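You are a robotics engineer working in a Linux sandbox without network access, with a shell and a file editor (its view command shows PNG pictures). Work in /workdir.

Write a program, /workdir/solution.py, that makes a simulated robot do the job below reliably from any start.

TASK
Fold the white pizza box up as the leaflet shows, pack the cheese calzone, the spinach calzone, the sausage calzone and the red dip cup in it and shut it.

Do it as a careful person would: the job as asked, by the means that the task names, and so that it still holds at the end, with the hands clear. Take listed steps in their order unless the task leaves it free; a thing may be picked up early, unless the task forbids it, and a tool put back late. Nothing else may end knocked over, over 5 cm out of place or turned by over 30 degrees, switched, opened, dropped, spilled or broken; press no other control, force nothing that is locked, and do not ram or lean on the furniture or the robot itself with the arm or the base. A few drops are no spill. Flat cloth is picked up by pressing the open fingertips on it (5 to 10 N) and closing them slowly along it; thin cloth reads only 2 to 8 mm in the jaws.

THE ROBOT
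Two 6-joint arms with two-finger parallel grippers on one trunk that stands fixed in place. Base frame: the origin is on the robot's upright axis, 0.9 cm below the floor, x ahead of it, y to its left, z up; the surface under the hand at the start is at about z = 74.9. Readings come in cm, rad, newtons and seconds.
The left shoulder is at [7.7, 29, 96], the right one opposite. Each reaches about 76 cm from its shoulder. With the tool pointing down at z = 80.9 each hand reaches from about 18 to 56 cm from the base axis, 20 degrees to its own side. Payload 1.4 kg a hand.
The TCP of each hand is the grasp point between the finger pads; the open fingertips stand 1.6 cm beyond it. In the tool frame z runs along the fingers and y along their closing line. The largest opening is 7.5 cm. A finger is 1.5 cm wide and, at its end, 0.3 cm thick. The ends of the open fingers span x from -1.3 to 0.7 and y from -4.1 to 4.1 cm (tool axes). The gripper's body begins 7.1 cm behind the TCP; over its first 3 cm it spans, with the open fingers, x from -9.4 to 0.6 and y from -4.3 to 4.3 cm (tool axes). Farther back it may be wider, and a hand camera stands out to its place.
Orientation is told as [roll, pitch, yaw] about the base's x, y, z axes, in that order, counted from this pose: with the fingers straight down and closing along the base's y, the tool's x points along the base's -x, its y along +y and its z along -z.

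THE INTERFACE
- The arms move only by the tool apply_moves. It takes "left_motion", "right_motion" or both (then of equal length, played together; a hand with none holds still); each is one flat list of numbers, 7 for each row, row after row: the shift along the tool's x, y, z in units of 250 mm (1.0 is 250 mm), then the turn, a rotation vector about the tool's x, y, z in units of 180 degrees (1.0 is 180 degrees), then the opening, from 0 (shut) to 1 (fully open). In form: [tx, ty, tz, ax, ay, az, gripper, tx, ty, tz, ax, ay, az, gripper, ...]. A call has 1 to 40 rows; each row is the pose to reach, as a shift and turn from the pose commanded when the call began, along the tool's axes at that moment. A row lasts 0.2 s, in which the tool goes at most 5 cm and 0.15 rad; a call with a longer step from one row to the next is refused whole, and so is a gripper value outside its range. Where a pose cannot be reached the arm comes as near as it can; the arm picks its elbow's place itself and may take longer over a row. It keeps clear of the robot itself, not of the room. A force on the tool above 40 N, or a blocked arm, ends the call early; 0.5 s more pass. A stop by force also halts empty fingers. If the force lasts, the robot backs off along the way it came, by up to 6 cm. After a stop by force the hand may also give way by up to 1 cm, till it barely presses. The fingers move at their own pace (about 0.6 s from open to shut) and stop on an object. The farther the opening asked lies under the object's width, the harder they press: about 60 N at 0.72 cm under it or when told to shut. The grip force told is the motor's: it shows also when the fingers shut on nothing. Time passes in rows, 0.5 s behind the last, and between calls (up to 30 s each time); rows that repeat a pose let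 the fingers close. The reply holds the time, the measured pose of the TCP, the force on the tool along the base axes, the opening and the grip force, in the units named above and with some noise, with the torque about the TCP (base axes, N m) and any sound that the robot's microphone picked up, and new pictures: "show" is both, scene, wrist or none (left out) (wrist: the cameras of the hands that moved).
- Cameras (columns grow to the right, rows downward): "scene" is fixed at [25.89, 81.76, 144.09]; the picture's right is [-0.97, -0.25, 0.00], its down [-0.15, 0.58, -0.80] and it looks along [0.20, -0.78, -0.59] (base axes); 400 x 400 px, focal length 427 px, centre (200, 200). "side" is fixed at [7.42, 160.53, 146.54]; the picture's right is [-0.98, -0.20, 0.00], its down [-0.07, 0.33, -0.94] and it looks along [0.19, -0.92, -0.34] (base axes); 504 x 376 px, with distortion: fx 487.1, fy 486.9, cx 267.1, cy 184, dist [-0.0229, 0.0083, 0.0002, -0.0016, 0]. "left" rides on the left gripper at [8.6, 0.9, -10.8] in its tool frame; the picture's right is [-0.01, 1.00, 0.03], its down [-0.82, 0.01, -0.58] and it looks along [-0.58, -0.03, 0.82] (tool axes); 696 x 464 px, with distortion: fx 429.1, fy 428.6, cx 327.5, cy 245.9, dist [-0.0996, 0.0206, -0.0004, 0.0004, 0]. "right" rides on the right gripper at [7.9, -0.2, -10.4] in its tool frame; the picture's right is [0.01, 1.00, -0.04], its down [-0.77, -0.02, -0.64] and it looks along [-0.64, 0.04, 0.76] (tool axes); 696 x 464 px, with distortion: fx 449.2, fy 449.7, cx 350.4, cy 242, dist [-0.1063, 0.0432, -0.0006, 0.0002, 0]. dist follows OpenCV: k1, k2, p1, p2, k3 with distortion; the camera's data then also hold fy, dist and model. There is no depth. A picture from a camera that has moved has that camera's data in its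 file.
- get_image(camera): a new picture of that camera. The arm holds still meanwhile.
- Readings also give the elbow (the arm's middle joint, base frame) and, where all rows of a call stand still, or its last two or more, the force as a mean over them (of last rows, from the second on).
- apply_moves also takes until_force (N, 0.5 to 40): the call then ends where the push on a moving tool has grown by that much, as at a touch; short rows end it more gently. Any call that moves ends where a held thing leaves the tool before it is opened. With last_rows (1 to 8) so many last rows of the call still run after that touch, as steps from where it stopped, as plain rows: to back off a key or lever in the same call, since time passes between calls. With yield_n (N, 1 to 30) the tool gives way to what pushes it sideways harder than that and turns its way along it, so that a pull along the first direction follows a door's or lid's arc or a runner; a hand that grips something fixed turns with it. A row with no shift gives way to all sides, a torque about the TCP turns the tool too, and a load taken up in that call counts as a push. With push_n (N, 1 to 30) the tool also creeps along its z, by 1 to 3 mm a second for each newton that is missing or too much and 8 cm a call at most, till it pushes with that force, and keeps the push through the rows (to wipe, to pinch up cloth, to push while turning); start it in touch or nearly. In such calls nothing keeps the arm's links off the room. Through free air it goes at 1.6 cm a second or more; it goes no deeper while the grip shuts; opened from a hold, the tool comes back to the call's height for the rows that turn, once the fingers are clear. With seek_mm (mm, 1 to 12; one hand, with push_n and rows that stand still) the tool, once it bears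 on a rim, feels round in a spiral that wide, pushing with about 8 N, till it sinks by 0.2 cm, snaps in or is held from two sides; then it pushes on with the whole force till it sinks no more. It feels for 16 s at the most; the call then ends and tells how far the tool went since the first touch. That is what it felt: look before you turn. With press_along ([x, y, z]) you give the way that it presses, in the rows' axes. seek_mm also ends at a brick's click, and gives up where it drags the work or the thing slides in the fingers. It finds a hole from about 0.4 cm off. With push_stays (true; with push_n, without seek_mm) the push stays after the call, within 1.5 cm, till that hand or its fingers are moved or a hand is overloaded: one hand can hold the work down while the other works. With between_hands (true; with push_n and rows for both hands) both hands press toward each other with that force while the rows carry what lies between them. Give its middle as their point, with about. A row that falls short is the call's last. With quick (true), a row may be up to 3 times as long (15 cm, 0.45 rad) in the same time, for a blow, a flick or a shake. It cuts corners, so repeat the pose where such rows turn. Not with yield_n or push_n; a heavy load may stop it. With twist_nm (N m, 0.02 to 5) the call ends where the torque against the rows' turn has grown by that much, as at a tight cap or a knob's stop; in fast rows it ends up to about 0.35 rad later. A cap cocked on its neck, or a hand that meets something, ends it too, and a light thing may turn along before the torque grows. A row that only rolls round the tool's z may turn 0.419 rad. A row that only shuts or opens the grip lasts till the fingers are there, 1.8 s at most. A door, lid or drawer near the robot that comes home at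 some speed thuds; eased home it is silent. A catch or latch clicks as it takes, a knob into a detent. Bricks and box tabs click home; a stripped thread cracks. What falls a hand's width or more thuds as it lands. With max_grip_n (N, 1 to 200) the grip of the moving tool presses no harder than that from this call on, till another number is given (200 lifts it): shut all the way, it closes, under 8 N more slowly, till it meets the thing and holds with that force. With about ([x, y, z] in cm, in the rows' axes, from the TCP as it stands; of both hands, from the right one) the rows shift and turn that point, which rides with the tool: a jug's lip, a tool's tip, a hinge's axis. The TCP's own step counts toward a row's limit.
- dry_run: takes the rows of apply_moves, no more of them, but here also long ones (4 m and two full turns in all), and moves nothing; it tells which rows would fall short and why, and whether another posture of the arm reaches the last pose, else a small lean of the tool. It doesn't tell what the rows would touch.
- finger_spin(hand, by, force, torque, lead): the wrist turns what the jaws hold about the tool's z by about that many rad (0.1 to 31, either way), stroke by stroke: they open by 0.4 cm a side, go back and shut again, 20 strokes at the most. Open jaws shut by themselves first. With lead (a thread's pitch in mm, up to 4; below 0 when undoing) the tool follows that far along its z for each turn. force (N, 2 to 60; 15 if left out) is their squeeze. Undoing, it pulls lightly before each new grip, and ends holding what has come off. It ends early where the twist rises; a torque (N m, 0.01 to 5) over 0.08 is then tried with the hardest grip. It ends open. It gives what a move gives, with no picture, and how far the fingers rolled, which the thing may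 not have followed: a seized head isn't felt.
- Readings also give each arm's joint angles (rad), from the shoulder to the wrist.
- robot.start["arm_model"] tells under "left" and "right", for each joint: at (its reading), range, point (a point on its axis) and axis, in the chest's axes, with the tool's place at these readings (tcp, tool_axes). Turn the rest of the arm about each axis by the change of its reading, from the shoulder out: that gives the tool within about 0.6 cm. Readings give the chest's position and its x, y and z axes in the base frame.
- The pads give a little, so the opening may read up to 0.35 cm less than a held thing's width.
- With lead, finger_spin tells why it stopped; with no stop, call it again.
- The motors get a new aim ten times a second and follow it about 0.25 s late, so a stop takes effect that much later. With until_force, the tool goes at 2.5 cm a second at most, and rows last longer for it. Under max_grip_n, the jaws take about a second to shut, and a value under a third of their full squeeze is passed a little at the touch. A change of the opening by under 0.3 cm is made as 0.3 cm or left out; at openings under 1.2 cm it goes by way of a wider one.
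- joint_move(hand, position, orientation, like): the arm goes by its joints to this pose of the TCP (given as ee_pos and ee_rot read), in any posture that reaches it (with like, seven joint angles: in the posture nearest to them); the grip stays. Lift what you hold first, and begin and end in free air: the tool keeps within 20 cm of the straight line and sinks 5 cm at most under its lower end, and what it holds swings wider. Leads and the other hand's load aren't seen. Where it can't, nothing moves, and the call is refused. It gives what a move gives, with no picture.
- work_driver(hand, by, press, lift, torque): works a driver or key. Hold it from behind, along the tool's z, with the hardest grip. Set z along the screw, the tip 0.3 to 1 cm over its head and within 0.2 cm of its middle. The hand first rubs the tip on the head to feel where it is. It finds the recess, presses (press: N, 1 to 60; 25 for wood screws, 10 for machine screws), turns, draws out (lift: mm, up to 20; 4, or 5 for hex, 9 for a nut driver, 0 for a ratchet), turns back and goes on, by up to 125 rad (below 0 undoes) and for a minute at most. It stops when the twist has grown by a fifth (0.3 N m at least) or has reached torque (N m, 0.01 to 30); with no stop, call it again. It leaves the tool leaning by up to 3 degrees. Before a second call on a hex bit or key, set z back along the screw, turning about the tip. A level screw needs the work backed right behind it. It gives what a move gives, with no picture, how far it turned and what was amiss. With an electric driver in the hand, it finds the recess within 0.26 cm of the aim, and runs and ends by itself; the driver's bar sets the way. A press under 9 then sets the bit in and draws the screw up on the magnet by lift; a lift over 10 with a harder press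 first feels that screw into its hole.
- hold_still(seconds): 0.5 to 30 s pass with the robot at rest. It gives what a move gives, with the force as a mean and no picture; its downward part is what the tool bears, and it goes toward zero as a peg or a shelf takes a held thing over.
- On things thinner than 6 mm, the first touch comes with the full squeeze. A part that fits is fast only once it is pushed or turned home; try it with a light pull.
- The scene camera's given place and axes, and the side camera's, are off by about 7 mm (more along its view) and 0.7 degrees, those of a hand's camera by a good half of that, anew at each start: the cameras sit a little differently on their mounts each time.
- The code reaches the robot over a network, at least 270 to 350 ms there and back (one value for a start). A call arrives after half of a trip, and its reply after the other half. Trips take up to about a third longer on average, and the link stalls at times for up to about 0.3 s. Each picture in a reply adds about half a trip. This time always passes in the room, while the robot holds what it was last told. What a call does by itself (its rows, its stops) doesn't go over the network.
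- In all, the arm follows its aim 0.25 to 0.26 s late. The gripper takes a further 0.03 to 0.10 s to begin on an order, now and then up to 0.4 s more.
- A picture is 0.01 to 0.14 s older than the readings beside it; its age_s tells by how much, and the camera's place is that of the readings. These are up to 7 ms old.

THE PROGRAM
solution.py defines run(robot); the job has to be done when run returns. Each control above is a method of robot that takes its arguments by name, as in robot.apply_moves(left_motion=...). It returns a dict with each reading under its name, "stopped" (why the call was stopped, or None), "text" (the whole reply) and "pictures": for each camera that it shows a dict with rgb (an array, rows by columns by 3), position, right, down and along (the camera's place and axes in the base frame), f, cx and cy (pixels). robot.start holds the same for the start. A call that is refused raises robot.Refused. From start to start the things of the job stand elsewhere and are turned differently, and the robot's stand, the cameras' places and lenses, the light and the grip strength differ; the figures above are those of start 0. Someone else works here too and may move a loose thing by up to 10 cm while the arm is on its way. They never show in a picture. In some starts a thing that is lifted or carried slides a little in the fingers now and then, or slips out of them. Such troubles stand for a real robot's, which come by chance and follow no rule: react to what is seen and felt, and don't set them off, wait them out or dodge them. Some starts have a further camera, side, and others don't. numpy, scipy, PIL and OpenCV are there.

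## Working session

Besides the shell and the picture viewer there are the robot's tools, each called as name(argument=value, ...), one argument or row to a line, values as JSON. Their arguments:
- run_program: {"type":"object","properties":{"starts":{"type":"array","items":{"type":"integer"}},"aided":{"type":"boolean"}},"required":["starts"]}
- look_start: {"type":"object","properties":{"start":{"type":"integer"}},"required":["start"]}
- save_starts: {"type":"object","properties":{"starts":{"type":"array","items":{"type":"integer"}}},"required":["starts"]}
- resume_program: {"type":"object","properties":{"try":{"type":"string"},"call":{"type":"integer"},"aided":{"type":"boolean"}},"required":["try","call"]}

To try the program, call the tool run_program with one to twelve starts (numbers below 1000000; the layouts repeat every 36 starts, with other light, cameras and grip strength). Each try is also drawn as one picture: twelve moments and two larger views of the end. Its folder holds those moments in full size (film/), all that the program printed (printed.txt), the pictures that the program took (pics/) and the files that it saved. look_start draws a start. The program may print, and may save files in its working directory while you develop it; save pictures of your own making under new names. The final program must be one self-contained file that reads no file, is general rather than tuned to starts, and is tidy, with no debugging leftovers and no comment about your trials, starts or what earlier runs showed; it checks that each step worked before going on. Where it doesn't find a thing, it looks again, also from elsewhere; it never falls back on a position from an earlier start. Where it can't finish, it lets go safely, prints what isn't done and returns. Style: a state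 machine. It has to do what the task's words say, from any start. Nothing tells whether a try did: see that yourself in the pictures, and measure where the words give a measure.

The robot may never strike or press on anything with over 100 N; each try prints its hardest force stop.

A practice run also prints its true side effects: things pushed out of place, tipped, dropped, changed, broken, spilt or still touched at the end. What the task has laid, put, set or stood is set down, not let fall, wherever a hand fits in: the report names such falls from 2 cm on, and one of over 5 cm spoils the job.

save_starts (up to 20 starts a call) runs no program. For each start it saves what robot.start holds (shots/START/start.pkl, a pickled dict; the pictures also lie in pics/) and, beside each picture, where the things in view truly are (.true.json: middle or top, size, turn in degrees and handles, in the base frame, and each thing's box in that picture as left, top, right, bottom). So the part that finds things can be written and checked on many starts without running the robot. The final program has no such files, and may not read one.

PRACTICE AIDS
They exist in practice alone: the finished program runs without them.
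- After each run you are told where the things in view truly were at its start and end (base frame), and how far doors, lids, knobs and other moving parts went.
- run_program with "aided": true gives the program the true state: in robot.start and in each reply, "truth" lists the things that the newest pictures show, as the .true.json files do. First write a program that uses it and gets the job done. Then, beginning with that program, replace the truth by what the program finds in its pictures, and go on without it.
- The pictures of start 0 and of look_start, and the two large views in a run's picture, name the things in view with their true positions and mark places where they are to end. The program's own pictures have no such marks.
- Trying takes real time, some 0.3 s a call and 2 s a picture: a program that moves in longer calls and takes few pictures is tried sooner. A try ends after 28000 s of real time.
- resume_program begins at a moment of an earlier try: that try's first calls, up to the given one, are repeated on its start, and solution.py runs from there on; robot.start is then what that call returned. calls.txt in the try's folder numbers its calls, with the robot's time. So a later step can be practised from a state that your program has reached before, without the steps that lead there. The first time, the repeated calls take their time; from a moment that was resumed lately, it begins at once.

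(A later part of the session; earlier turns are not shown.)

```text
truly, at the end (base frame, cm): white pizza box middle [46.3, 14.9, 74.2], turned -177.0 degrees; cheese calzone middle [48.6, 20.4, 75.4], turned -178.0 degrees; white pizza box inside top [46.3, 14.7, 74.4], turned -177.0 degrees; spinach calzone middle [51.5, 12.4, 75.4], turned 85.0 degrees; sausage calzone middle [41.0, 18.4, 75.4], turned -88.0 degrees; red dip cup middle [41.4, 9.0, 75.7], turned -86.0 degrees; white pizza box right front ear middle [38.5, 24.9, 76.9], turned to 89.6 degrees (shut 90.0, open 0.0); white pizza box wall top middle [45.8, 25.2, 79.6], turned to 80.2 degrees (shut 90.0, open 0.0); white pizza box front wall middle [45.7, 25.6, 76.9], turned to 89.6 degrees (shut 90.0, open 0.0); white pizza box inner wall middle [45.8, 24.9, 77.0], turned to 98.9 degrees (shut 90.0, open 0.0); white pizza box lid flap middle [45.8, 24.4, 76.9], turned to 86.4 degrees (shut 90.0, open 0.0); white pizza box right side middle [36.1, 14.4, 76.9], turned to 89.6 degrees (shut 90.0, open 0.0); white pizza box left front ear middle [53.0, 25.6, 76.9], turned to 89.6 degrees (shut 90.0, open 0.0); white pizza box right lid wing middle [36.6, 14.0, 77.2], turned to 89.2 degrees (shut 90.0, open 0.0); white pizza box lid middle [46.3, 14.2, 79.3], turned to 93.4 degrees (shut 90.0, open 0.0); white pizza box left lid wing middle [55.5, 15.0, 77.2], turned to 102.7 degrees (shut 90.0, open 0.0)
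truly, parts that move: white pizza box right side turns from 90 (shut) to 0 (open) degrees: 0 at the start, 0 to 159.7 on the way, 89.6 at the end; white pizza box right front ear turns from 90 (shut) to 0 (open) degrees: -0 at the start, -73.4 to 157.7 on the way, 89.6 at the end; white pizza box front wall turns from 90 (shut) to 0 (open) degrees: -0 at the start, -6.5 to 90.8 on the way, 89.6 at the end; white pizza box wall top turns from 90 (shut) to 0 (open) degrees: -0 at the start, -0 to 81 on the way, 80.2 at the end; white pizza box inner wall turns from 90 (shut) to 0 (open) degrees: 0 at the start, -0.2 to 124.8 on the way, 98.9 at the end; white pizza box right back ear turns from 90 (shut) to 0 (open) degrees: 0 at the start, -73.4 to 171.9 on the way, 90.1 at the end; white pizza box back wall turns from 90 (shut) to 0 (open) degrees: -0 at the start, -0.1 to 90.5 on the way, 87.8 at the end; white pizza box lid flap turns from 90 (shut) to 0 (open) degrees: 0 at the start, 0 to 161 on the way, 86.4 at the end
[815] END CHECK faults 0 cpu 237

start 31: the program ran to its end; ended at 2181 s after 725 calls; force stops 0; side effects: none; picture: runs/088_start31/film.png
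truly, at the start (base frame, cm): white pizza box middle [43.9, -0.5, 74.9], turned 178.0 degrees; cheese calzone middle [25.8, 35.8, 75.8], turned -81.0 degrees; white pizza box inside top [43.8, -0.7, 75.0], turned 178.0 degrees; spinach calzone middle [65.2, -23.2, 75.8], turned 101.0 degrees; sausage calzone middle [50.8, 43.5, 75.8], turned -128.0 degrees; red dip cup middle [62.9, -49.6, 76.0], turned -151.0 degrees; white pizza box right front ear middle [31.6, 13.3, 74.9], turned to -0.0 degrees (shut 90.0, open 0.0); white pizza box front wall middle [44.4, 12.8, 74.9], turned to -0.0 degrees (shut 90.0, open 0.0); white pizza box wall top middle [44.6, 15.8, 74.9], turned to -0.0 degrees (shut 90.0, open 0.0); white pizza box right side middle [31.1, 0.1, 74.9], turned to 0.0 degrees (shut 90.0, open 0.0); white pizza box inner wall middle [44.7, 18.7, 74.9], turned to 0.0 degrees (shut 90.0, open 0.0); white pizza box lid flap middle [42.2, -38.9, 74.9], turned to 0.0 degrees (shut 90.0, open 0.0); white pizza box right lid wing middle [30.9, -26.4, 74.9], turned to 0.0 degrees (shut 90.0, open 0.0); white pizza box lid middle [42.7, -26.6, 74.9], turned to 0.0 degrees (shut 90.0, open 0.0); white pizza box left front ear middle [57.2, 12.2, 74.9], turned to -0.0 degrees (shut 90.0, open 0.0); white pizza box right back ear middle [30.5, -13.2, 74.9], turned to 0.0 degrees (shut 90.0, open 0.0)
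truly, at the end (base frame, cm): white pizza box middle [47.3, 14.2, 74.9], turned 176.0 degrees; cheese calzone middle [43.1, 8.8, 76.1], turned 177.0 degrees; white pizza box inside top [47.3, 14.1, 75.0], turned 176.0 degrees; spinach calzone middle [42.4, 18.0, 76.1], turned -93.0 degrees; sausage calzone middle [52.0, 10.9, 76.1], turned 85.0 degrees; red dip cup middle [52.5, 19.0, 76.3], turned -9.0 degrees; white pizza box right front ear middle [40.8, 25.0, 77.6], turned to 89.6 degrees (shut 90.0, open 0.0); white pizza box wall top middle [48.0, 24.6, 80.2], turned to 82.6 degrees (shut 90.0, open 0.0); white pizza box lid flap middle [47.9, 23.7, 79.2], turned to 89.7 degrees (shut 90.0, open 0.0); white pizza box front wall middle [48.0, 24.9, 77.6], turned to 89.5 degrees (shut 90.0, open 0.0); white pizza box inner wall middle [47.9, 24.2, 77.7], turned to 96.6 degrees (shut 90.0, open 0.0); white pizza box right lid wing middle [37.6, 14.6, 78.7], turned to 89.4 degrees (shut 90.0, open 0.0); white pizza box right side middle [37.2, 14.9, 77.6], turned to 89.6 degrees (shut 90.0, open 0.0); white pizza box left front ear middle [55.2, 24.1, 77.6], turned to 89.6 degrees (shut 90.0, open 0.0); white pizza box lid middle [47.3, 13.5, 80.8], turned to 89.2 degrees (shut 90.0, open 0.0)
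truly, parts that move: white pizza box right front ear turns from 90 (shut) to 0 (open) degrees: -0 at the start, -75.4 to 146.5 on the way, 89.6 at the end; white pizza box front wall turns from 90 (shut) to 0 (open) degrees: -0 at the start, -7.4 to 90.9 on the way, 89.5 at the end; white pizza box wall top turns from 90 (shut) to 0 (open) degrees: -0 at the start, -0.4 to 83.1 on the way, 82.6 at the end; white pizza box right side turns from 90 (shut) to 0 (open) degrees: 0 at the start, 0 to 160.3 on the way, 89.6 at the end; white pizza box inner wall turns from 90 (shut) to 0 (open) degrees: 0 at the start, -0.1 to 126.7 on the way, 96.6 at the end; white pizza box lid flap turns from 90 (shut) to 0 (open) degrees: 0 at the start, 0 to 159.3 on the way, 89.7 at the end; white pizza box right lid wing turns from 90 (shut) to 0 (open) degrees: 0 at the start, 0 to 172 on the way, 89.4 at the end; white pizza box lid turns from 90 (shut) to 0 (open) degrees: 0 at the start, -3.8 to 93.9 on the way, 89.2 at the end
[725] END CHECK faults 0 cpu 168

start 2: the program ran to its end; ended at 2484 s after 851 calls; force stops 0; side effects: none; picture: runs/088_start2/film.png
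truly, at the start (base frame, cm): white pizza box middle [49.5, 4.4, 74.9], turned 162.0 degrees; cheese calzone middle [40.6, 34.6, 75.8], turned -76.0 degrees; white pizza box inside top [49.4, 4.3, 75.0], turned 162.0 degrees; spinach calzone middle [61.3, 38.4, 75.8], turned -29.0 degrees; sausage calzone middle [67.7, -34.8, 75.8], turned 156.0 degrees; red dip cup middle [70.8, -42.8, 76.0], turned -67.0 degrees; white pizza box right front ear middle [41.4, 21.0, 74.9], turned to 0.0 degrees (shut 90.0, open 0.0); white pizza box right side middle [37.3, 8.3, 74.9], turned to 0.0 degrees (shut 90.0, open 0.0); white pizza box lid flap middle [37.7, -32.2, 74.9], turned to 0.0 degrees (shut 90.0, open 0.0); white pizza box front wall middle [53.6, 17.1, 74.9], turned to -0.0 degrees (shut 90.0, open 0.0); white pizza box wall top middle [54.5, 20.0, 74.9], turned to -0.0 degrees (shut 90.0, open 0.0); white pizza box inner wall middle [55.4, 22.7, 74.9], turned to -0.0 degrees (shut 90.0, open 0.0); white pizza box right back ear middle [33.2, -4.3, 74.9], turned to 0.0 degrees (shut 90.0, open 0.0); white pizza box back wall middle [45.4, -8.3, 74.9], turned to -0.0 degrees (shut 90.0, open 0.0); white pizza box right lid wing middle [30.1, -17.2, 74.9], turned to 0.0 degrees (shut 90.0, open 0.0); white pizza box lid middle [41.5, -20.5, 74.9], turned to 0.0 degrees (shut 90.0, open 0.0)
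truly, at the end (base frame, cm): white pizza box middle [44.4, 11.5, 74.9], turned 174.0 degrees; cheese calzone middle [40.0, 6.4, 76.1], turned 1.0 degrees; white pizza box inside top [44.4, 11.4, 75.0], turned 174.0 degrees; spinach calzone middle [39.6, 15.4, 76.1], turned -101.0 degrees; sausage calzone middle [48.0, 17.1, 76.1], turned -5.0 degrees; red dip cup middle [48.8, 5.9, 76.3], turned -11.0 degrees; white pizza box right front ear middle [38.3, 22.6, 77.6], turned to 89.6 degrees (shut 90.0, open 0.0); white pizza box lid flap middle [45.2, 19.2, 87.8], turned to 91.9 degrees (shut 90.0, open 0.0); white pizza box wall top middle [45.5, 21.8, 80.2], turned to 81.5 degrees (shut 90.0, open 0.0); white pizza box front wall middle [45.5, 22.2, 77.5], turned to 89.5 degrees (shut 90.0, open 0.0); white pizza box inner wall middle [45.4, 21.5, 77.7], turned to 97.7 degrees (shut 90.0, open 0.0); white pizza box right lid wing middle [34.6, 11.7, 83.3], turned to 89.5 degrees (shut 90.0, open 0.0); white pizza box right side middle [34.3, 12.6, 77.5], turned to 89.6 degrees (shut 90.0, open 0.0); white pizza box left front ear middle [52.7, 21.1, 77.6], turned to 89.6 degrees (shut 90.0, open 0.0); white pizza box lid middle [44.1, 9.3, 85.0], turned to 67.3 degrees (shut 90.0, open 0.0)
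truly, parts that move: white pizza box right front ear turns from 90 (shut) to 0 (open) degrees: 0 at the start, -73.4 to 155.1 on the way, 89.6 at the end; white pizza box right side turns from 90 (shut) to 0 (open) degrees: 0 at the start, 0 to 159.7 on the way, 89.6 at the end; white pizza box lid flap turns from 90 (shut) to 0 (open) degrees: 0 at the start, 0 to 172 on the way, 91.9 at the end; white pizza box front wall turns from 90 (shut) to 0 (open) degrees: -0 at the start, -0.1 to 90.8 on the way, 89.5 at the end; white pizza box wall top turns from 90 (shut) to 0 (open) degrees: -0 at the start, -0 to 82.2 on the way, 81.5 at the end; white pizza box inner wall turns from 90 (shut) to 0 (open) degrees: -0 at the start, -0 to 125.5 on the way, 97.7 at the end; white pizza box right back ear turns from 90 (shut) to 0 (open) degrees: 0 at the start, -73.3 to 171.8 on the way, 89.7 at the end; white pizza box back wall turns from 90 (shut) to 0 (open) degrees: -0 at the start, -0.4 to 90.5 on the way, 84.4 at the end
Not done: shut the lid, check the shut box. Last trouble: it did not work in several tries.
[851] END SHUT faults 0 cpu 183

start 10: the program ran to its end; ended at 2473 s after 806 calls; force stops 0; side effects: none; picture: runs/088_start10/film.png
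truly, at the start (base frame, cm): white pizza box middle [42.4, 15.9, 74.4], turned 144.0 degrees; cheese calzone middle [41.8, 49.5, 75.3], turned 107.0 degrees; white pizza box inside top [42.3, 15.8, 74.6], turned 144.0 degrees; spinach calzone middle [42.8, -36.3, 75.3], turned -169.0 degrees; sausage calzone middle [74.8, 34.9, 75.3], turned -80.0 degrees; red dip cup middle [58.1, -22.7, 75.6], turned -137.0 degrees; white pizza box right side middle [32.0, 23.5, 74.4], turned to 0.0 degrees (shut 90.0, open 0.0); white pizza box right back ear middle [24.2, 12.7, 74.4], turned to 0.0 degrees (shut 90.0, open 0.0); white pizza box back wall middle [34.5, 5.2, 74.4], turned to -0.0 degrees (shut 90.0, open 0.0); filling hopper middle [34.2, -64.0, 77.5], turned 76.0 degrees; white pizza box right front ear middle [39.8, 34.2, 74.4], turned to -0.0 degrees (shut 90.0, open 0.0); white pizza box right lid wing middle [17.2, 1.5, 74.4], turned to 0.0 degrees (shut 90.0, open 0.0); yellow finger guard middle [41.0, -65.7, 77.4], turned 76.0 degrees; white pizza box lid middle [27.0, -5.2, 74.4], turned to 0.0 degrees (shut 90.0, open 0.0); white pizza box front wall middle [50.2, 26.7, 74.4], turned to -0.0 degrees (shut 90.0, open 0.0); yellow finger guard middle [44.9, -66.6, 77.4], turned 76.0 degrees
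truly, at the end (base frame, cm): white pizza box middle [43.4, 14.4, 74.4], turned 178.0 degrees; cheese calzone middle [40.3, 8.4, 75.6], turned -1.0 degrees; white pizza box inside top [43.4, 14.2, 74.6], turned 178.0 degrees; spinach calzone middle [48.7, 11.0, 75.6], turned -87.0 degrees; sausage calzone middle [59.6, 35.3, 75.3], turned -76.0 degrees; red dip cup middle [48.3, 19.0, 75.9], turned -172.0 degrees; filling hopper middle [34.2, -64.0, 77.5], turned 76.0 degrees; white pizza box right front ear middle [36.5, 25.0, 77.2], turned to 89.6 degrees (shut 90.0, open 0.0); white pizza box wall top middle [43.8, 24.8, 79.8], turned to 81.2 degrees (shut 90.0, open 0.0); yellow finger guard middle [41.0, -65.7, 77.4], turned 76.0 degrees; white pizza box front wall middle [43.8, 25.1, 77.1], turned to 89.5 degrees (shut 90.0, open 0.0); white pizza box inner wall middle [43.7, 24.4, 77.2], turned to 97.9 degrees (shut 90.0, open 0.0); white pizza box lid flap middle [42.3, -21.9, 76.7], turned to 88.9 degrees (shut 90.0, open 0.0); yellow finger guard middle [44.9, -66.6, 77.4], turned 76.0 degrees; slotted block middle [42.9, -66.1, 75.2], turned 76.0 degrees; white pizza box right side middle [33.2, 14.7, 77.1], turned to 88.8 degrees (shut 90.0, open 0.0)
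truly, parts that move: white pizza box right side turns from 90 (shut) to 0 (open) degrees: 0 at the start, 0 to 152.3 on the way, 88.8 at the end; white pizza box right back ear turns from 90 (shut) to 0 (open) degrees: 0 at the start, -47 to 170.7 on the way, 89.2 at the end; white pizza box back wall turns from 90 (shut) to 0 (open) degrees: -0 at the start, -0.4 to 0.6 on the way, 0 at the end; white pizza box right front ear turns from 90 (shut) to 0 (open) degrees: -0 at the start, -47.1 to 153.5 on the way, 89.6 at the end; white pizza box right lid wing turns from 90 (shut) to 0 (open) degrees: 0 at the start, 0 to 172 on the way, 103.5 at the end; white pizza box lid turns from 90 (shut) to 0 (open) degrees: 0 at the start, -0.1 to 0.1 on the way, -0 at the end; white pizza box front wall turns from 90 (shut) to 0 (open) degrees: -0 at the start, -0.3 to 90.6 on the way, 89.5 at the end; white pizza box left side turns from 90 (shut) to 0 (open) degrees: 0 at the start, 0 to 135.6 on the way, 88.7 at the end
[806] END PACK faults 3 cpu 208

start 16: the program ran to its end; ended at 2115 s after 701 calls; force stops 0; side effects: none; picture: runs/088_start16/film.png
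truly, at the start (base frame, cm): white pizza box middle [37.2, 24.8, 75.0], turned -155.0 degrees; cheese calzone middle [43.7, 60.2, 75.9], turned -10.0 degrees; white pizza box inside top [37.3, 24.6, 75.2], turned -155.0 degrees; spinach calzone middle [20.3, 53.2, 75.9], turned 77.0 degrees; sausage calzone middle [50.4, -25.7, 75.9], turned -153.0 degrees; red dip cup middle [40.4, -31.3, 76.2], turned -75.0 degrees; white pizza box right front ear middle [20.1, 31.4, 75.0], turned to -0.0 degrees (shut 90.0, open 0.0); white pizza box right side middle [25.6, 19.4, 75.0], turned to 0.0 degrees (shut 90.0, open 0.0); white pizza box front wall middle [31.7, 36.9, 75.0], turned to -0.0 degrees (shut 90.0, open 0.0); white pizza box wall top middle [30.4, 39.6, 75.0], turned to -0.0 degrees (shut 90.0, open 0.0); white pizza box inner wall middle [29.2, 42.2, 75.0], turned to 0.0 degrees (shut 90.0, open 0.0); white pizza box left front ear middle [43.3, 42.1, 75.0], turned to -0.0 degrees (shut 90.0, open 0.0); white pizza box left side middle [48.9, 30.1, 75.0], turned to 0.0 degrees (shut 90.0, open 0.0); white pizza box right back ear middle [31.2, 7.4, 75.0], turned to 0.0 degrees (shut 90.0, open 0.0); white pizza box back wall middle [42.8, 12.6, 75.0], turned to -0.0 degrees (shut 90.0, open 0.0); white pizza box right lid wing middle [37.6, -4.2, 75.0], turned to 0.0 degrees (shut 90.0, open 0.0)
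truly, at the end (base frame, cm): white pizza box middle [46.2, 21.2, 75.0], turned 178.0 degrees; cheese calzone middle [42.6, 15.8, 76.2], turned 0.0 degrees; white pizza box inside top [46.2, 21.0, 75.2], turned 178.0 degrees; spinach calzone middle [41.6, 24.9, 76.2], turned -85.0 degrees; sausage calzone middle [50.4, -25.9, 75.9], turned -152.0 degrees; red dip cup middle [51.3, 16.1, 76.5], turned 40.0 degrees; white pizza box right front ear middle [39.4, 31.8, 77.7], turned to 89.6 degrees (shut 90.0, open 0.0); white pizza box wall top middle [46.6, 31.5, 80.4], turned to 81.7 degrees (shut 90.0, open 0.0); white pizza box front wall middle [46.6, 31.9, 77.7], turned to 89.5 degrees (shut 90.0, open 0.0); white pizza box inner wall middle [46.6, 31.2, 77.8], turned to 97.5 degrees (shut 90.0, open 0.0); white pizza box right side middle [36.0, 21.6, 77.7], turned to 88.8 degrees (shut 90.0, open 0.0); white pizza box left front ear middle [53.9, 31.2, 77.7], turned to 89.6 degrees (shut 90.0, open 0.0); white pizza box lid flap middle [44.8, -15.0, 77.2], turned to 90.6 degrees (shut 90.0, open 0.0); white pizza box right back ear middle [38.5, 11.0, 77.7], turned to 87.2 degrees (shut 90.0, open 0.0); white pizza box left side middle [56.4, 20.8, 77.7], turned to 88.8 degrees (shut 90.0, open 0.0); white pizza box right lid wing middle [35.8, -4.9, 77.1], turned to 98.1 degrees (shut 90.0, open 0.0)
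truly, parts that move: white pizza box right front ear turns from 90 (shut) to 0 (open) degrees: -0 at the start, -62.2 to 155.2 on the way, 89.6 at the end; white pizza box right side turns from 90 (shut) to 0 (open) degrees: 0 at the start, 0 to 156.9 on the way, 88.8 at the end; white pizza box front wall turns from 90 (shut) to 0 (open) degrees: -0 at the start, -0.1 to 91.2 on the way, 89.5 at the end; white pizza box wall top turns from 90 (shut) to 0 (open) degrees: -0 at the start, -0 to 82.3 on the way, 81.7 at the end; white pizza box inner wall turns from 90 (shut) to 0 (open) degrees: 0 at the start, -0.1 to 125.3 on the way, 97.5 at the end; white pizza box left front ear turns from 90 (shut) to 0 (open) degrees: -0 at the start, -3.6 to 150.8 on the way, 89.6 at the end; white pizza box left side turns from 90 (shut) to 0 (open) degrees: 0 at the start, 0 to 136.5 on the way, 88.8 at the end; white pizza box right back ear turns from 90 (shut) to 0 (open) degrees: 0 at the start, -62.2 to 166.8 on the way, 87.2 at the end
[701] END PACK faults 3 cpu 182

start 21: the program ran to its end; ended at 2483 s after 831 calls; force stops 0; side effects: none; picture: runs/088_start21/film.png
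truly, at the start (base frame, cm): white pizza box middle [49.9, 4.8, 74.5], turned 153.0 degrees; cheese calzone middle [71.8, 36.2, 75.4], turned -106.0 degrees; white pizza box inside top [49.8, 4.6, 74.7], turned 153.0 degrees; spinach calzone middle [31.7, -42.6, 75.4], turned 174.0 degrees; sausage calzone middle [46.0, 39.8, 75.4], turned -56.0 degrees; red dip cup middle [57.3, -47.8, 75.7], turned 101.0 degrees; white pizza box lid middle [37.9, -18.5, 74.5], turned to 0.0 degrees (shut 90.0, open 0.0); white pizza box right lid wing middle [27.3, -13.4, 74.5], turned to 0.0 degrees (shut 90.0, open 0.0); white pizza box back wall middle [43.8, -7.1, 74.5], turned to -0.0 degrees (shut 90.0, open 0.0); white pizza box lid flap middle [32.3, -29.4, 74.5], turned to 0.0 degrees (shut 90.0, open 0.0); white pizza box left lid wing middle [48.3, -24.2, 74.5], turned to 0.0 degrees (shut 90.0, open 0.0); white pizza box right back ear middle [32.5, -1.1, 74.5], turned to 0.0 degrees (shut 90.0, open 0.0); white pizza box left back ear middle [55.2, -12.9, 74.5], turned to 0.0 degrees (shut 90.0, open 0.0); white pizza box right side middle [38.5, 10.6, 74.5], turned to 0.0 degrees (shut 90.0, open 0.0); white pizza box left side middle [61.3, -1.1, 74.5], turned to 0.0 degrees (shut 90.0, open 0.0); white pizza box right front ear middle [44.6, 22.4, 74.5], turned to -0.0 degrees (shut 90.0, open 0.0)
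truly, at the end (base frame, cm): white pizza box middle [40.1, 12.1, 74.5], turned -175.0 degrees; cheese calzone middle [45.7, 9.7, 75.7], turned 92.0 degrees; white pizza box inside top [40.1, 11.9, 74.7], turned -175.0 degrees; spinach calzone middle [42.5, 17.6, 75.7], turned 7.0 degrees; sausage calzone middle [34.7, 15.2, 75.7], turned -85.0 degrees; red dip cup middle [35.3, 6.0, 76.0], turned -137.0 degrees; white pizza box lid flap middle [39.5, 19.7, 87.5], turned to 92.4 degrees (shut 90.0, open 0.0); white pizza box right front ear middle [32.1, 21.8, 77.2], turned to 89.6 degrees (shut 90.0, open 0.0); white pizza box wall top middle [39.3, 22.4, 79.9], turned to 81.3 degrees (shut 90.0, open 0.0); white pizza box front wall middle [39.2, 22.7, 77.2], turned to 89.5 degrees (shut 90.0, open 0.0); white pizza box inner wall middle [39.3, 22.0, 77.3], turned to 97.8 degrees (shut 90.0, open 0.0); white pizza box left front ear middle [46.5, 23.0, 77.2], turned to 89.6 degrees (shut 90.0, open 0.0); white pizza box right lid wing middle [30.5, 10.3, 83.0], turned to 89.5 degrees (shut 90.0, open 0.0); white pizza box right side middle [30.0, 11.2, 77.2], turned to 89.6 degrees (shut 90.0, open 0.0); white pizza box lid middle [40.3, 9.8, 84.7], turned to 67.2 degrees (shut 90.0, open 0.0); white pizza box left lid wing middle [49.4, 11.9, 83.0], turned to 102.5 degrees (shut 90.0, open 0.0)
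truly, parts that move: white pizza box lid turns from 90 (shut) to 0 (open) degrees: 0 at the start, -3.5 to 94 on the way, 67.2 at the end; white pizza box right lid wing turns from 90 (shut) to 0 (open) degrees: 0 at the start, 0 to 172 on the way, 89.5 at the end; white pizza box back wall turns from 90 (shut) to 0 (open) degrees: -0 at the start, -0.2 to 90.5 on the way, 84.4 at the end; white pizza box lid flap turns from 90 (shut) to 0 (open) degrees: 0 at the start, 0 to 172 on the way, 92.4 at the end; white pizza box left lid wing turns from 90 (shut) to 0 (open) degrees: 0 at the start, 0 to 172 on the way, 102.5 at the end; white pizza box right back ear turns from 90 (shut) to 0 (open) degrees: 0 at the start, -73 to 166.2 on the way, 89.3 at the end; white pizza box left back ear turns from 90 (shut) to 0 (open) degrees: 0 at the start, -2 to 172 on the way, 89.2 at the end; white pizza box right side turns from 90 (shut) to 0 (open) degrees: 0 at the start, 0 to 159.6 on the way, 89.6 at the end
Not done: shut the lid, check the shut box. Last trouble: it did not work in several tries.
[831] END SHUT faults 0 cpu 197

start 27: the program ran to its end; ended at 2340 s after 791 calls; force stops 0; side effects: none; picture: runs/088_start27/film.png
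truly, at the start (base frame, cm): white pizza box middle [46.2, 2.9, 74.7], turned 33.0 degrees; cheese calzone middle [74.2, 37.8, 75.6], turned -131.0 degrees; white pizza box inside top [46.1, 3.1, 74.8], turned 33.0 degrees; spinach calzone middle [55.2, -37.7, 75.6], turned -88.0 degrees; sausage calzone middle [44.4, 44.4, 75.6], turned 161.0 degrees; red dip cup middle [37.9, -24.6, 75.8], turned 19.0 degrees; white pizza box left back ear middle [28.3, 7.1, 74.7], turned to 0.0 degrees (shut 90.0, open 0.0); white pizza box back wall middle [39.0, 14.1, 74.7], turned to -0.0 degrees (shut 90.0, open 0.0); white pizza box left lid wing middle [21.9, 18.7, 74.7], turned to 0.0 degrees (shut 90.0, open 0.0); white pizza box lid middle [32.0, 24.9, 74.7], turned to 0.0 degrees (shut 90.0, open 0.0); white pizza box left side middle [35.5, -4.0, 74.7], turned to 0.0 degrees (shut 90.0, open 0.0); white pizza box right back ear middle [49.7, 21.0, 74.7], turned to 0.0 degrees (shut 90.0, open 0.0); white pizza box right lid wing middle [41.7, 31.6, 74.7], turned to 0.0 degrees (shut 90.0, open 0.0); white pizza box lid flap middle [25.3, 35.2, 74.7], turned to 0.0 degrees (shut 90.0, open 0.0); white pizza box right side middle [57.0, 9.9, 74.7], turned to -0.0 degrees (shut 90.0, open 0.0); white pizza box left front ear middle [42.7, -15.2, 74.7], turned to 0.0 degrees (shut 90.0, open 0.0)
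truly, at the end (base frame, cm): white pizza box middle [42.9, -9.0, 74.7], turned 2.0 degrees; cheese calzone middle [48.2, -12.8, 75.9], turned 92.0 degrees; white pizza box inside top [42.9, -8.8, 74.8], turned 2.0 degrees; spinach calzone middle [37.6, -6.2, 75.9], turned 91.0 degrees; sausage calzone middle [46.4, -3.1, 75.9], turned -177.0 degrees; red dip cup middle [37.9, -14.3, 76.1], turned 142.0 degrees; white pizza box left front ear middle [36.0, -19.6, 77.4], turned to 89.6 degrees (shut 90.0, open 0.0); white pizza box lid flap middle [43.2, -16.7, 87.6], turned to 91.4 degrees (shut 90.0, open 0.0); white pizza box wall top middle [43.3, -19.3, 80.1], turned to 80.7 degrees (shut 90.0, open 0.0); white pizza box front wall middle [43.3, -19.7, 77.4], turned to 89.5 degrees (shut 90.0, open 0.0); white pizza box inner wall middle [43.2, -19.0, 77.5], turned to 98.4 degrees (shut 90.0, open 0.0); white pizza box left lid wing middle [33.2, -8.4, 83.1], turned to 90.7 degrees (shut 90.0, open 0.0); white pizza box right front ear middle [50.5, -19.1, 77.4], turned to 89.6 degrees (shut 90.0, open 0.0); white pizza box left side middle [32.7, -9.4, 77.4], turned to 89.5 degrees (shut 90.0, open 0.0); white pizza box lid middle [42.8, -6.8, 84.8], turned to 67.3 degrees (shut 90.0, open 0.0); filling hopper middle [62.4, -60.5, 77.8], turned 52.0 degrees
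truly, parts that move: white pizza box left back ear turns from 90 (shut) to 0 (open) degrees: 0 at the start, -74.3 to 172 on the way, 89.6 at the end; white pizza box back wall turns from 90 (shut) to 0 (open) degrees: -0 at the start, -0.5 to 90.6 on the way, 84.4 at the end; white pizza box left lid wing turns from 90 (shut) to 0 (open) degrees: 0 at the start, 0 to 172 on the way, 90.7 at the end; white pizza box lid turns from 90 (shut) to 0 (open) degrees: 0 at the start, -3.7 to 94 on the way, 67.3 at the end; white pizza box left side turns from 90 (shut) to 0 (open) degrees: 0 at the start, 0 to 160 on the way, 89.5 at the end; white pizza box right back ear turns from 90 (shut) to 0 (open) degrees: 0 at the start, -4.8 to 172 on the way, 89.2 at the end; white pizza box right lid wing turns from 90 (shut) to 0 (open) degrees: 0 at the start, 0 to 172 on the way, 102.3 at the end; white pizza box lid flap turns from 90 (shut) to 0 (open) degrees: 0 at the start, 0 to 172 on the way, 91.4 at the end
Not done: shut the lid, check the shut box. Last trouble: right arm: stopped in row 4 (right hand): the held thing left the tool; the commanded pose is now the measured one.
[791] END SHUT faults 1 cpu 194
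```

```bash
cd /workdir; ./ln 088 'FAULT|MISREAD|END|ERROR|ShutLid|Sweep flap' 175
```

```text
== 088_start1
[70]   MISREAD fe+=-33(0)
[567] 540 Sweep flap r(10,-1,0,-20) l(0,18,30,0,225) v0.86 sw85/6 m0.3,0.2 sw167/4 ^172 flap=92(96) | 40.0 14.2 191 e0.2,0.4,0
[729] 691 ShutLid lid r(0,-1,0,11.5) l(0,1) v0.95 ^93 back=84(82) lid=65(67) flap=92(89) w+=90(91) w-=103(100) be+=89(87) be-=89(89) | 39.9 4.2 178 e-0.1,-0.0,1
[756] 729 ShutLid lid r(10,-1,4,13) l(-20,1) v0.86 ^92 back=84(82) lid=65(66) flap=92(92) w+=90(91) w-=103(100) be+=89(87) be-=89(89) | 39.9 3.6 179 e0.0,0.0,0
[782] 756 ShutLid lid r(0,-1,-4,13) l(-10,1) v0.79 ^94 back=84(82) lid=66(68) flap=92(92) w+=90(91) w-=102(100) be+=89(87) be-=89(89) | 39.9 3.0 178 e-0.0,0.0,1
[789] END SHUT faults 0 cpu 209
== 088_start10
[654] 628 Sweep flap r(10,-1,0,-20) l(0,18,30,0,225) v0.86 sw87/5 m0.4,0 sw166/4 ^167 flap=89(96) | 43.0 14.0 178 e0.4,0.3,-0
[754] FAULT PACK left arm: stopped in row 4 (left hand): the held thing left the tool; the commanded pose is now the measured o
[774] FAULT PACK left arm: stopped in row 2 (left hand): the held thing left the tool; the commanded pose is now the measured o
[794] FAULT PACK left arm: stopped in row 4 (left hand): the held thing left the tool; the commanded pose is now the measured o
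[806] END PACK faults 3 cpu 208
== 088_start13
[679] 653 Sweep flap r(10,-1,0,-20) l(0,18,30,0,225) v0.84 sw83/5 m0.2,0.1 sw162/4 ^161 flap=85(82) | 44.5 14.8 180 e1.6,-0.1,-0
[810]   MISREAD be+=90(99)
[810] 778 ShutLid lid r(30,-1,0,11.5) l(0,1) v0.83 ^93 back=88(86) lid=93(95) flap=86(79) w+=89(95) w-=103(105) be+=90(90) be-=90(91) | 45.1 14.9 183 e1.2,-0.0,-0
[814]   MISREAD be+=90(98)
[815] END CHECK faults 0 cpu 237
== 088_start16
[545]   MISREAD be-=88(98)
[570] 545 Sweep flap r(10,-1,0,-20) l(0,18,30,0,225) v0.80 sw86/4 m-0,0.1 sw167/4 ^172 flap=91(91) | 45.6 21.1 177 e0.6,0.1,1
[581] FAULT PACK left arm: stopped in row 1 (left hand): the held thing left the tool; the commanded pose is now the measured o
[602] FAULT PACK left arm: stopped in row 10 (left hand): the held thing left the tool; the commanded pose is now the measured 
[688] FAULT PACK right arm: stopped in row 5 (right hand): the held thing left the tool; the commanded pose is now the measured
[701] END PACK faults 3 cpu 182
== 088_start2
[448]   MISREAD w-=44(115)
[478]   MISREAD w-=62(115)
[576] 550 Sweep flap r(10,-1,0,-20) l(0,18,30,0,225) v0.86 sw82/4 m0.4,0 sw167/4 ^172 flap=92(90) | 43.1 13.8 175 e0.1,-0.1,-0
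[734] 698 ShutLid lid r(30,-1,0,11.5) l(-10,1) v0.83 ^94 back=84(83) lid=67(67) flap=92(87) w+=90(92) w-=103(106) be+=90(92) be-=89(88) | 44.1 13.9 178 e-0.1,-0.2,-1
[761] 734 ShutLid lid r(30,-1,-4,13) l(-10,1) v0.74 ^94 back=84(84) lid=67(67) flap=92(87) w+=90(90) w-=103(106) be+=90(92) be-=89(88) | 44.6 13.5 176 e-0.2,0.0,-0
[789] 761 ShutLid lid r(20,-1,-4,10) l(-10,1) v0.67 ^94 back=84(83) lid=67(68) flap=92(87) w+=90(91) w-=103(106) be+=90(92) be-=89(88) | 44.5 13.1 176 e-0.1,-0.2,-1
[816] 789 ShutLid lid r(20,-1,-4,11.5) l(-10,1) v0.53 ^94 back=84(83) lid=67(68) flap=92(87) w+=90(91) w-=102(106) be+=90(93) be-=89(88) | 44.5 12.3 174 e-0.1,-0.0,-0
[844] 816 ShutLid lid r(30,-1,0,13) l(0,1) v0.57 ^94 back=84(83) lid=67(68) flap=92(87) w+=90(91) w-=102(106) be+=90(93) be-=89(88) | 44.5 11.6 174 e-0.1,-0.1,-0
[851] END SHUT faults 0 cpu 183
== 088_start21
[559] 532 Sweep flap r(10,-1,0,-20) l(0,18,30,0,225) v0.86 sw81/5 m0.5,0.1 sw167/4 ^172 flap=92(96) | 40.1 15.4 185 e-0.5,0.1,0
[714]   MISREAD w+=90(98)
[714] 677 ShutLid lid r(20,-1,0,11.5) l(0,1) v0.88 ^93 back=84(86) lid=65(62) flap=92(92) w+=90(90) w-=103(107) be+=89(89) be-=89(92) | 40.4 15.0 186 e-0.5,0.1,0
[741] 714 ShutLid lid r(10,-1,-4,10) l(-10,1) v0.77 ^94 back=84(88) lid=67(62) flap=92(92) w+=90(91) w-=103(107) be+=89(97) be-=89(92) | 40.5 14.3 185 e-0.6,0.3,-0
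[770] 741 ShutLid lid r(30,-1,0,13) l(10,1) v0.69 ^94 back=84(89) lid=67(62) flap=92(92) w+=90(91) w-=103(107) be+=89(97) be-=89(92) | 40.6 13.1 185 e-0.6,0.4,0
[797] 770 ShutLid lid r(20,-1,-4,13) l(-10,1) v0.63 ^93 back=84(87) lid=67(64) flap=92(92) w+=90(91) w-=103(107) be+=89(97) be-=89(92) | 40.6 12.6 184 e-0.5,0.1,-0
[824] 797 ShutLid lid r(30,-1,4,11.5) l(-30,1) v0.60 ^94 back=84(87) lid=67(64) flap=92(92) w+=90(91) w-=102(107) be+=89(97) be-=89(92) | 40.7 11.9 185 e-0.6,0.2,-0
[831] END SHUT faults 0 cpu 197
== 088_start27
[70]   MISREAD fe-=-37(0)
[528] 502 Sweep flap l(-10,1,0,-20) r(0,18,30,180,315) v0.86 sw84/5 m-0,0.1 sw167/4 ^172 flap=92(98) | 45.6 -14.8 5 e0.6,-0.1,0
[553] FAULT PACK right arm: stopped in row 4 (right hand): the held thing left the tool; the commanded pose is now the measured
[688] 653 ShutLid lid l(-30,1,0,10) r(10,-1) v0.79 ^92 back=84(81) lid=65(71) flap=91(88) w+=103(101) w-=90(90) be+=89(91) be-=90(91) | 45.8 -17.1 1 e0.6,1.9,1
[717]   MISREAD w-=90(99)
[717] 688 ShutLid lid l(-30,1,4,11.5) r(10,-1) v0.69 ^94 back=84(84) lid=67(66) flap=91(88) w+=103(101) w-=90(90) be+=89(91) be-=90(91) | 45.9 -15.5 2 e0.4,0.3,0
[744]   MISREAD w-=90(99)
[744] 717 ShutLid lid l(-20,1,4,10) r(10,-1) v0.62 ^94 back=84(83) lid=67(67) flap=91(88) w+=102(101) w-=90(90) be+=89(91) be-=90(91) | 45.8 -15.3 2 e0.5,0.5,0
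[772] 744 ShutLid lid l(-30,1,4,13) r(10,-1) v0.53 ^94 back=84(83) lid=67(67) flap=91(88) w+=102(101) w-=90(90) be+=89(91) be-=90(91) | 45.8 -14.4 2 e0.4,0.4,1
[791] END SHUT faults 1 cpu 194
== 088_start31
[66]   MISREAD be+=-37(0)
[172]   MISREAD be-=4(12)
[537] 510 Sweep flap r(0,-1,0,-20) l(0,18,30,0,225) v0.84 sw87/6 m0.1,0.1 sw159/4 ^159 flap=84(89) | 45.3 14.5 176 e1.6,0.5,-1
[720]   MISREAD flap=90(81) be+=89(97)
[720] 683 ShutLid lid r(30,-1,0,10) l(-20,1) v0.79 ^94 back=87(85) lid=89(91) flap=90(90) w+=89(91) w-=96(98) be+=89(89) be-=89(90) | 46.2 14.4 177 e1.1,-0.2,-1
[725] END CHECK faults 0 cpu 168
== 088_start5
[562] 535 Sweep flap r(0,-1,0,-20) l(0,18,30,0,225) v0.85 sw92/5 m-0,-0 sw157/4 ^155 flap=82(81) | 42.8 15.1 179 e0.4,-0.1,1
[612] FAULT PACK right arm: stopped in row 28 (right hand): the held thing left the tool; the commanded pose is now the measure
[638] FAULT PACK left arm: stopped in row 4 (left hand): the held thing left the tool; the commanded pose is now the measured o
[650]   MISREAD w-=97(106)
[671] FAULT PACK left arm: stopped in row 4 (left hand): the held thing left the tool; the commanded pose is now the measured o
[683]   MISREAD w-=97(106)
[683] END PACK faults 3 cpu 153
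== 088_start6
[623] 594 Sweep flap r(0,-1,0,-20) l(0,18,30,0,225) v0.85 sw85/7 m-0,0.2 sw167/4 ^172 flap=93(98) | 43.0 13.9 179 e0.1,0.6,0
[691] FAULT PACK the cup is not between the fingers
[766] 735 ShutLid lid r(20,-1,-4,13) l(-10,1) v0.84 ^92 back=84(83) lid=65(65) flap=92(91) w+=90(92) w-=95(99) be+=89(89) be-=89(89) | 42.7 14.5 181 e0.1,0.1,-1
[793] 766 ShutLid lid r(30,-1,0,11.5) l(0,1) v0.82 ^93 back=84(83) lid=66(66) flap=93(91) w+=90(92) w-=95(99) be+=89(89) be-=89(89) | 42.8 13.8 181 e0.0,0.1,-0
[819] 793 ShutLid lid r(10,-1,-4,10) l(-10,1) v0.71 ^94 back=84(83) lid=67(67) flap=93(91) w+=90(92) w-=95(99) be+=89(89) be-=89(89) | 42.7 13.3 181 e0.1,0.0,-1
[848] 819 ShutLid lid r(30,-1,0,13) l(10,1) v0.66 ^94 back=84(80) lid=67(70) flap=93(91) w+=90(92) w-=95(99) be+=89(89) be-=89(89) | 42.7 12.6 180 e0.1,-0.3,-1
[875] 848 ShutLid lid r(20,-1,0,11.5) l(10,1) v0.59 ^94 back=84(80) lid=67(70) flap=93(91) w+=90(92) w-=95(99) be+=89(89) be-=89(89) | 42.8 11.7 179 e0.0,-0.2,-0
[882] END SHUT faults 1 cpu 203
== 088_start8
[95] FAULT SIDES left arm: stopped in row 5 (left hand): the held thing left the tool; the commanded pose is now the measured o
[649] 623 Sweep flap r(20,-1,0,-20) l(0,18,15,315,180) v0.77 sw81/5 m0.4,0.1 sw167/4 ^172 flap=93(98) | 42.3 14.1 181 e0.7,0.7,0
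[772] 738 ShutLid lid r(30,-1,0,11.5) l(-10,1) v0.83 ^94 back=84(84) lid=66(65) flap=93(93) w+=89(90) w-=103(105) be+=90(89) be-=89(82) | 42.7 14.2 183 e0.3,0.6,0
[799] 772 ShutLid lid r(20,-1,-4,13) l(-10,1) v0.82 ^93 back=84(82) lid=66(67) flap=93(93) w+=89(90) w-=103(105) be+=90(89) be-=89(82) | 42.9 13.7 182 e0.4,0.4,-1
[827] 799 ShutLid lid r(30,-1,0,13) l(0,1) v0.66 ^94 back=84(83) lid=67(68) flap=93(93) w+=89(88) w-=102(105) be+=90(89) be-=89(82) | 43.3 12.9 181 e0.4,0.4,-0
[854] 827 ShutLid lid r(20,-1,0,10) l(0,1) v0.64 ^94 back=84(83) lid=67(69) flap=93(93) w+=89(88) w-=102(105) be+=90(89) be-=89(82) | 43.3 12.1 181 e0.4,0.4,-0
[881] 854 ShutLid lid r(10,-1,-4,10) l(-10,1) v0.63 ^94 back=84(84) lid=67(68) flap=93(93) w+=89(88) w-=102(105) be+=90(89) be-=89(82) | 43.3 11.5 180 e0.4,0.3,-0
[888] END SHUT faults 1 cpu 236
== 088_start9
[28] FAULT SIDES right arm: stopped in row 6 (right hand): the force on the tool passed its limit at 40 N (the readings are fro
[212] FAULT EARS left arm: stopped in row 20 (left hand): the force on the tool passed its limit at 40 N (the readings are from
[630] 602 Sweep flap r(10,-1,0,-20) l(0,18,30,0,225) v0.86 sw85/6 m0,0.1 sw158/4 ^158 flap=83(81) | 45.4 15.7 176 e-0.0,-0.1,0
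[780] 742 ShutLid lid r(30,-1,0,11.5) l(-10,1) v0.83 ^81 back=52(52) lid=50(48) flap=76(75) w+=90(92) w-=103(104) be+=88(90) be-=86(84) | 46.9 16.7 179 e0.1,0.3,1
[800]   MISREAD back=51(65) lid=49(34)
[800] 780 ShutLid lid r(30,-1,-4,10) l(-10,1) v0.65 ^57 back=51(51) lid=49(49) flap=76(76) w+=90(92) w-=103(104) be+=90(88) be-=86(85) | 47.4 16.4 180 e0.2,1.3,-1
[809]   MISREAD back=40(55) lid=34(58) flap=66(7) w+=84(94)
[827]   MISREAD back=52(88) lid=49(37)
[827] 809 ShutLid lid r(10,-1,4,13) l(-20,1) v0.85 ^58 back=52(52) lid=49(49) flap=66(65) w+=84(84) w-=103(102) be+=90(95) be-=86(86) | 36.6 7.5 177 e2.1,2.6,13
[830] 827 ShutLid lid r(0,-1,0,11.5) l(-20,1) v0.78 ^49 back=52(52) lid=49(49) flap=66(65) w+=84(84) w-=103(102) be+=90(95) be-=86(86) | 36.6 7.5 177 e2.1,2.6,13
[830] FAULT SHUT the box has moved
[842]   MISREAD front=90(0) rim=81(27) inner=98(71) back=52(96) lid=49(12)
[842] END SHUT faults 3 cpu 218
```

```bash
cd /workdir; grep -h 'Sweep w' runs/088*/notes.txt | sed 's/^\[[0-9]*\] [0-9]* Sweep //; s/ [lr]([-0-9,]*) v/ v/; s/|.*//' | sort; grep -h 'Sweep s' runs/088*/notes.txt | sed 's/^\[[0-9]*\] [0-9]* Sweep //; s/ [lr]([-0-9,]*) v/ v/; s/ [fb]e.*//; s/|.*//' | sort
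```

```text
w+ l(-20,-1,0,-10) v0.68 sw80/7 m0.3,-0.1 sw176/15 ^172 w+=103(105) 
w+ l(10,-1,-6,-10) v0.29 sw84/9 m-0.1,-0 sw181/11 ^172 w+=102(102) 
w+ l(20,-1,-3,-20) v0.43 sw82/9 m0.2,0.1 sw190/6 ^78 w+=44(44) 
w+ l(20,-1,-3,-20) v0.43 sw85/5 m-0.1,0.1 sw185/13 ^172 w+=103(105) 
w+ l(20,-1,-3,-20) v0.43 sw92/5 m-0.6,-0 sw180/8 ^172 w+=98(101) 
w+ l(20,-1,-3,-20) v0.43 sw92/6 m-0.6,-0 sw184/12 ^172 w+=103(104) 
w+ l(20,-1,0,-20) v0.44 sw82/7 m0.3,-0.1 sw175/7 ^172 w+=98(100) 
w+ l(40,-1,3,-10) v0.40 sw85/6 m0,0 sw180/7 ^172 w+=102(103) 
w+ r(-10,-1,6,-20) v0.39 sw92/8 m-0.3,0.1 sw176/17 ^172 w+=104(106) 
w+ r(-10,-1,6,-20) v0.50 sw86/8 m0.4,-0.1 sw176/8 ^172 w+=102(104) 
w+ r(-20,-1,0,-10) v0.44 sw80/14 m0.7,0 sw191/9 ^86 w+=48(49) 
w+ r(-20,-1,0,-20) v0.48 sw93/1 m0,0 sw177/3 ^17 w+=17(16) 
w+ r(-20,-1,3,-10) v0.40 sw81/8 m0.6,0.1 sw191/9 ^83 w+=48(47) 
w+ r(-20,-1,3,-20) v0.47 sw85/8 m0.8,0.1 sw183/8 ^89 w+=46(49) 
w+ r(-20,-1,6,-10) v0.38 sw80/7 m0.2,0 sw171/17 ^172 w+=104(104) 
w+ r(-20,-1,6,-10) v0.46 sw85/11 m-0.2,-0.1 sw177/17 ^172 w+=104(105) 
w+ r(-20,-1,6,-20) v0.38 sw85/6 m0.5,0.2 sw186/7 ^76 w+=44(43) 
w+ r(-30,1,0,-20) v0.39 sw87/7 m0.6,0 sw177/16 ^172 w+=104(106) 
w+ r(-30,1,0,-20) v0.39 sw93/7 m0.6,0.2 sw191/5 ^74 w+=44(43) 
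w+ r(-30,1,0,-20) v0.44 sw85/7 m0.4,-0 sw189/6 ^87 w+=48(49) 
w+ r(-40,1,0,-10) v0.36 sw82/6 m1.3,0.7 sw187/4 ^80 w+=44(43) 
w+ r(-40,1,0,-4) v0.37 sw91/7 m1.3,1 sw187/3 ^85 w+=46(46) 
w+ r(-40,1,0,-4) v0.37 sw92/8 m1.3,1.1 sw187/3 ^92 w+=47(47) 
w+ r(-40,1,0,-4) v0.37 sw92/9 m1.3,0.6 sw187/3 ^99 w+=52(53) 
w+ r(-40,1,0,-4) v0.37 sw93/5 m-1.3,0.7 sw184/3 ^42 w+=16(13) 
w+ r(-40,1,0,-4) v0.37 sw93/8 m1.3,0.8 sw187/3 ^97 w+=49(50) 
w+ r(-40,1,0,-4) v0.37 sw93/8 m1.3,0.9 sw187/3 ^94 w+=48(49) 
w- l(30,-1,0,-20) v0.46 sw93/7 m1.3,-0.1 sw182/4 ^77 w-=48(48) 
w- r(-10,1,6,-10) v0.30 sw85/5 m-0.2,0 sw187/5 ^85 w-=48(47) 
w- r(-20,1,3,-20) v0.42 sw85/6 m-0.3,0 sw185/13 ^172 w-=103(103) 
w- r(10,1,-6,-10) v0.50 sw82/14 m-0,-0.2 sw176/19 ^172 w-=104(105) 
w- r(20,-1,-6,-10) v0.57 sw77/17 m0.1,0.2 sw179/16 ^172 w-=104(104) 
w- r(20,-1,0,-10) v0.44 sw81/9 m0.2,-0 sw175/7 ^172 w-=97(97) 
w- r(20,1,-3,-10) v0.56 sw81/8 m0.2,-0 sw187/11 ^87 w-=50(52) 
w- r(20,1,-3,-10) v0.60 sw81/9 m0.2,-0.2 sw176/15 ^172 w-=104(104) 
w- r(20,1,-3,-4) v0.55 sw81/4 m-0.1,0.1 sw175/6 ^172 w-=97(99) 
w- r(30,-1,-3,-10) v0.44 sw82/7 m0.6,0.3 sw181/8 ^84 w-=49(47) 
w- r(30,-1,-3,-4) v0.33 sw80/3 m0.6,0 sw179/10 ^109 w-=62(62) 
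w- r(30,-1,-6,-10) v0.58 sw80/7 m0.4,0 sw177/8 ^86 w-=49(48) 
w- r(30,-1,3,-4) v0.54 sw81/3 m0.2,-0.1 sw175/17 ^172 w-=104(103) 
w- r(30,-1,3,-4) v0.54 sw81/3 m0.3,0.1 sw180/13 ^172 w-=103(105) 
w- r(40,-1,0,-10) v0.27 sw80/7 m-0.2,0.1 sw176/17 ^172 w-=104(105) 
w- r(40,-1,0,-10) v0.28 sw81/13 m-0.1,0.1 sw179/26 ^172 w-=104(104) 
w- r(40,-1,0,-10) v0.39 sw81/7 m1.3,1.3 sw186/2 ^83 w-=44(44) 
w- r(40,-1,0,-10) v0.50 sw80/15 m0,0.1 sw179/13 ^172 w-=103(104) 
w- r(40,-1,0,-10) v0.58 sw80/7 m1.3,1.3 sw187/2 ^82 w-=44(43) 
w- r(40,-1,0,-10) v0.58 sw81/7 m1.3,1.2 sw185/2 ^82 w-=46(44) 
w- r(40,-1,3,-10) v0.29 sw81/6 m0.6,0 sw185/7 ^113 w-=62(63) 
w- r(40,-1,3,-20) v0.45 sw83/8 m-0,-0 sw176/8 ^172 w-=98(98) 
s+ l(-10,1,-6,-20) v0.71 sw81/5 m0.9,0.3 sw159/13 ^152 s+=89(89)
s+ l(0,1,-3,-20) v0.68 sw84/7 m-0.2,0.3 sw162/12 ^160 s+=92(96)
s+ l(0,1,3,-10) v0.66 sw80/9 m0.4,0 sw159/11 ^158 s+=90(92)
s+ l(10,-1,0,-20) v0.63 sw83/8 m-0.5,0.4 sw162/19 ^161 s+=96(95)
s+ l(20,1,-3,-10) v0.54 sw82/8 m0,0.1 sw153/16 ^153 s+=91(92)
s+ l(20,1,0,-10) v0.54 sw80/8 m0.8,0.1 sw161/16 ^159 s+=92(92)
s+ l(20,1,0,-10) v0.63 sw81/6 m-0,0.2 sw161/11 ^160 s+=92(92)
s+ l(20,1,0,-4) v0.45 sw82/5 m-0.1,0.4 sw159/12 ^157 s+=91(91)
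s+ l(20,1,3,-20) v0.61 sw80/7 m-0.2,0.3 sw164/12 ^160 s+=92(92)
s+ l(30,-1,0,-10) v0.64 sw83/5 m0.4,0.1 sw162/12 ^160 s+=92(92)
s+ l(30,-1,0,-10) v0.64 sw83/6 m1.3,0.7 sw171/5 ^81 s+=45(46)
s+ r(-30,1,0,-10) v0.64 sw82/5 m0.6,0.2 sw165/15 ^160 s+=92(93)
s+ r(40,-1,0,-10) v0.48 sw81/7 m0.3,0.3 sw160/11 ^137 s+=81(82)
s- l(-20,-1,-3,-4) v0.55 m-0.3,0.6 sw166/10 ^139 s-=82(82)
s- l(-20,-1,0,-10) v0.37 sw82/10 m0.7,0.8 sw171/9 ^136 s-=78(77)
s- l(-20,-1,0,-4) v0.41 sw81/2 m0.3,0.8 sw175/2 ^83 s-=46(45)
s- l(-20,-1,0,-4) v0.44 sw81/7 m0.8,1.1 sw171/2 ^80 s-=44(44)
s- l(-20,-1,3,-10) v0.38 sw80/7 m0.2,0.5 sw165/9 ^136 s-=80(80)
s- l(-30,1,0,-10) v0.48 sw81/7 m0.3,0.2 sw159/12 ^135 s-=80(79)
s- l(-30,1,0,-10) v0.48 sw82/7 m1.3,1.3 sw171/2 ^82 s-=42(42)
s- l(-30,1,0,-4) v0.36 sw83/2 m0.1,-0 sw167/12 ^135 s-=80(79)
s- l(-30,1,0,-4) v0.42 sw81/5 m0.5,0.2 sw161/10 ^136 s-=81(81)
s- l(-40,1,-3,-10) v0.47 sw81/9 m0.3,0.1 sw164/14 ^136 s-=81(81)
s- l(-40,1,-3,-10) v0.51 sw83/6 m1.3,1.3 sw171/2 ^78 s-=41(41)
s- l(-40,1,-3,-4) v0.40 sw80/7 m1.3,1.3 sw171/2 ^79 s-=43(44)
s- l(-40,1,0,-10) v0.48 sw80/7 m0.5,0.1 sw159/10 ^138 s-=81(80)
s- l(-40,1,0,-10) v0.62 sw80/6 m0.4,0.1 sw159/12 ^136 s-=81(80)
s- l(-40,1,0,-20) v0.36 sw82/7 m-0.2,0.1 sw158/19 ^136 s-=80(79)
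s- l(-40,1,3,-4) v0.39 sw80/2 m0.2,0 sw169/14 ^139 s-=82(82)
s- r(0,-1,-3,-20) v0.75 sw81/7 m0.2,0.3 sw160/12 ^160 s-=93(93)
s- r(40,-1,-3,-10) v0.46 sw80/4 m-0.1,0.2 sw175/9 ^83 s-=48(47)
s- r(40,-1,-3,-20) v0.60 m0,0.1 sw171/15 ^139 s-=83(81)
s- r(40,-1,-6,-4) v0.31 sw81/4 m0,0.2 sw159/10 ^139 s-=82(81)
s- r(40,-1,-6,-4) v0.34 sw82/6 m1.3,1.3 sw171/2 ^74 s-=39(39)
s- r(40,-1,0,-10) v0.40 sw80/3 m-0.2,0.1 sw179/7 ^84 s-=48(47)
```

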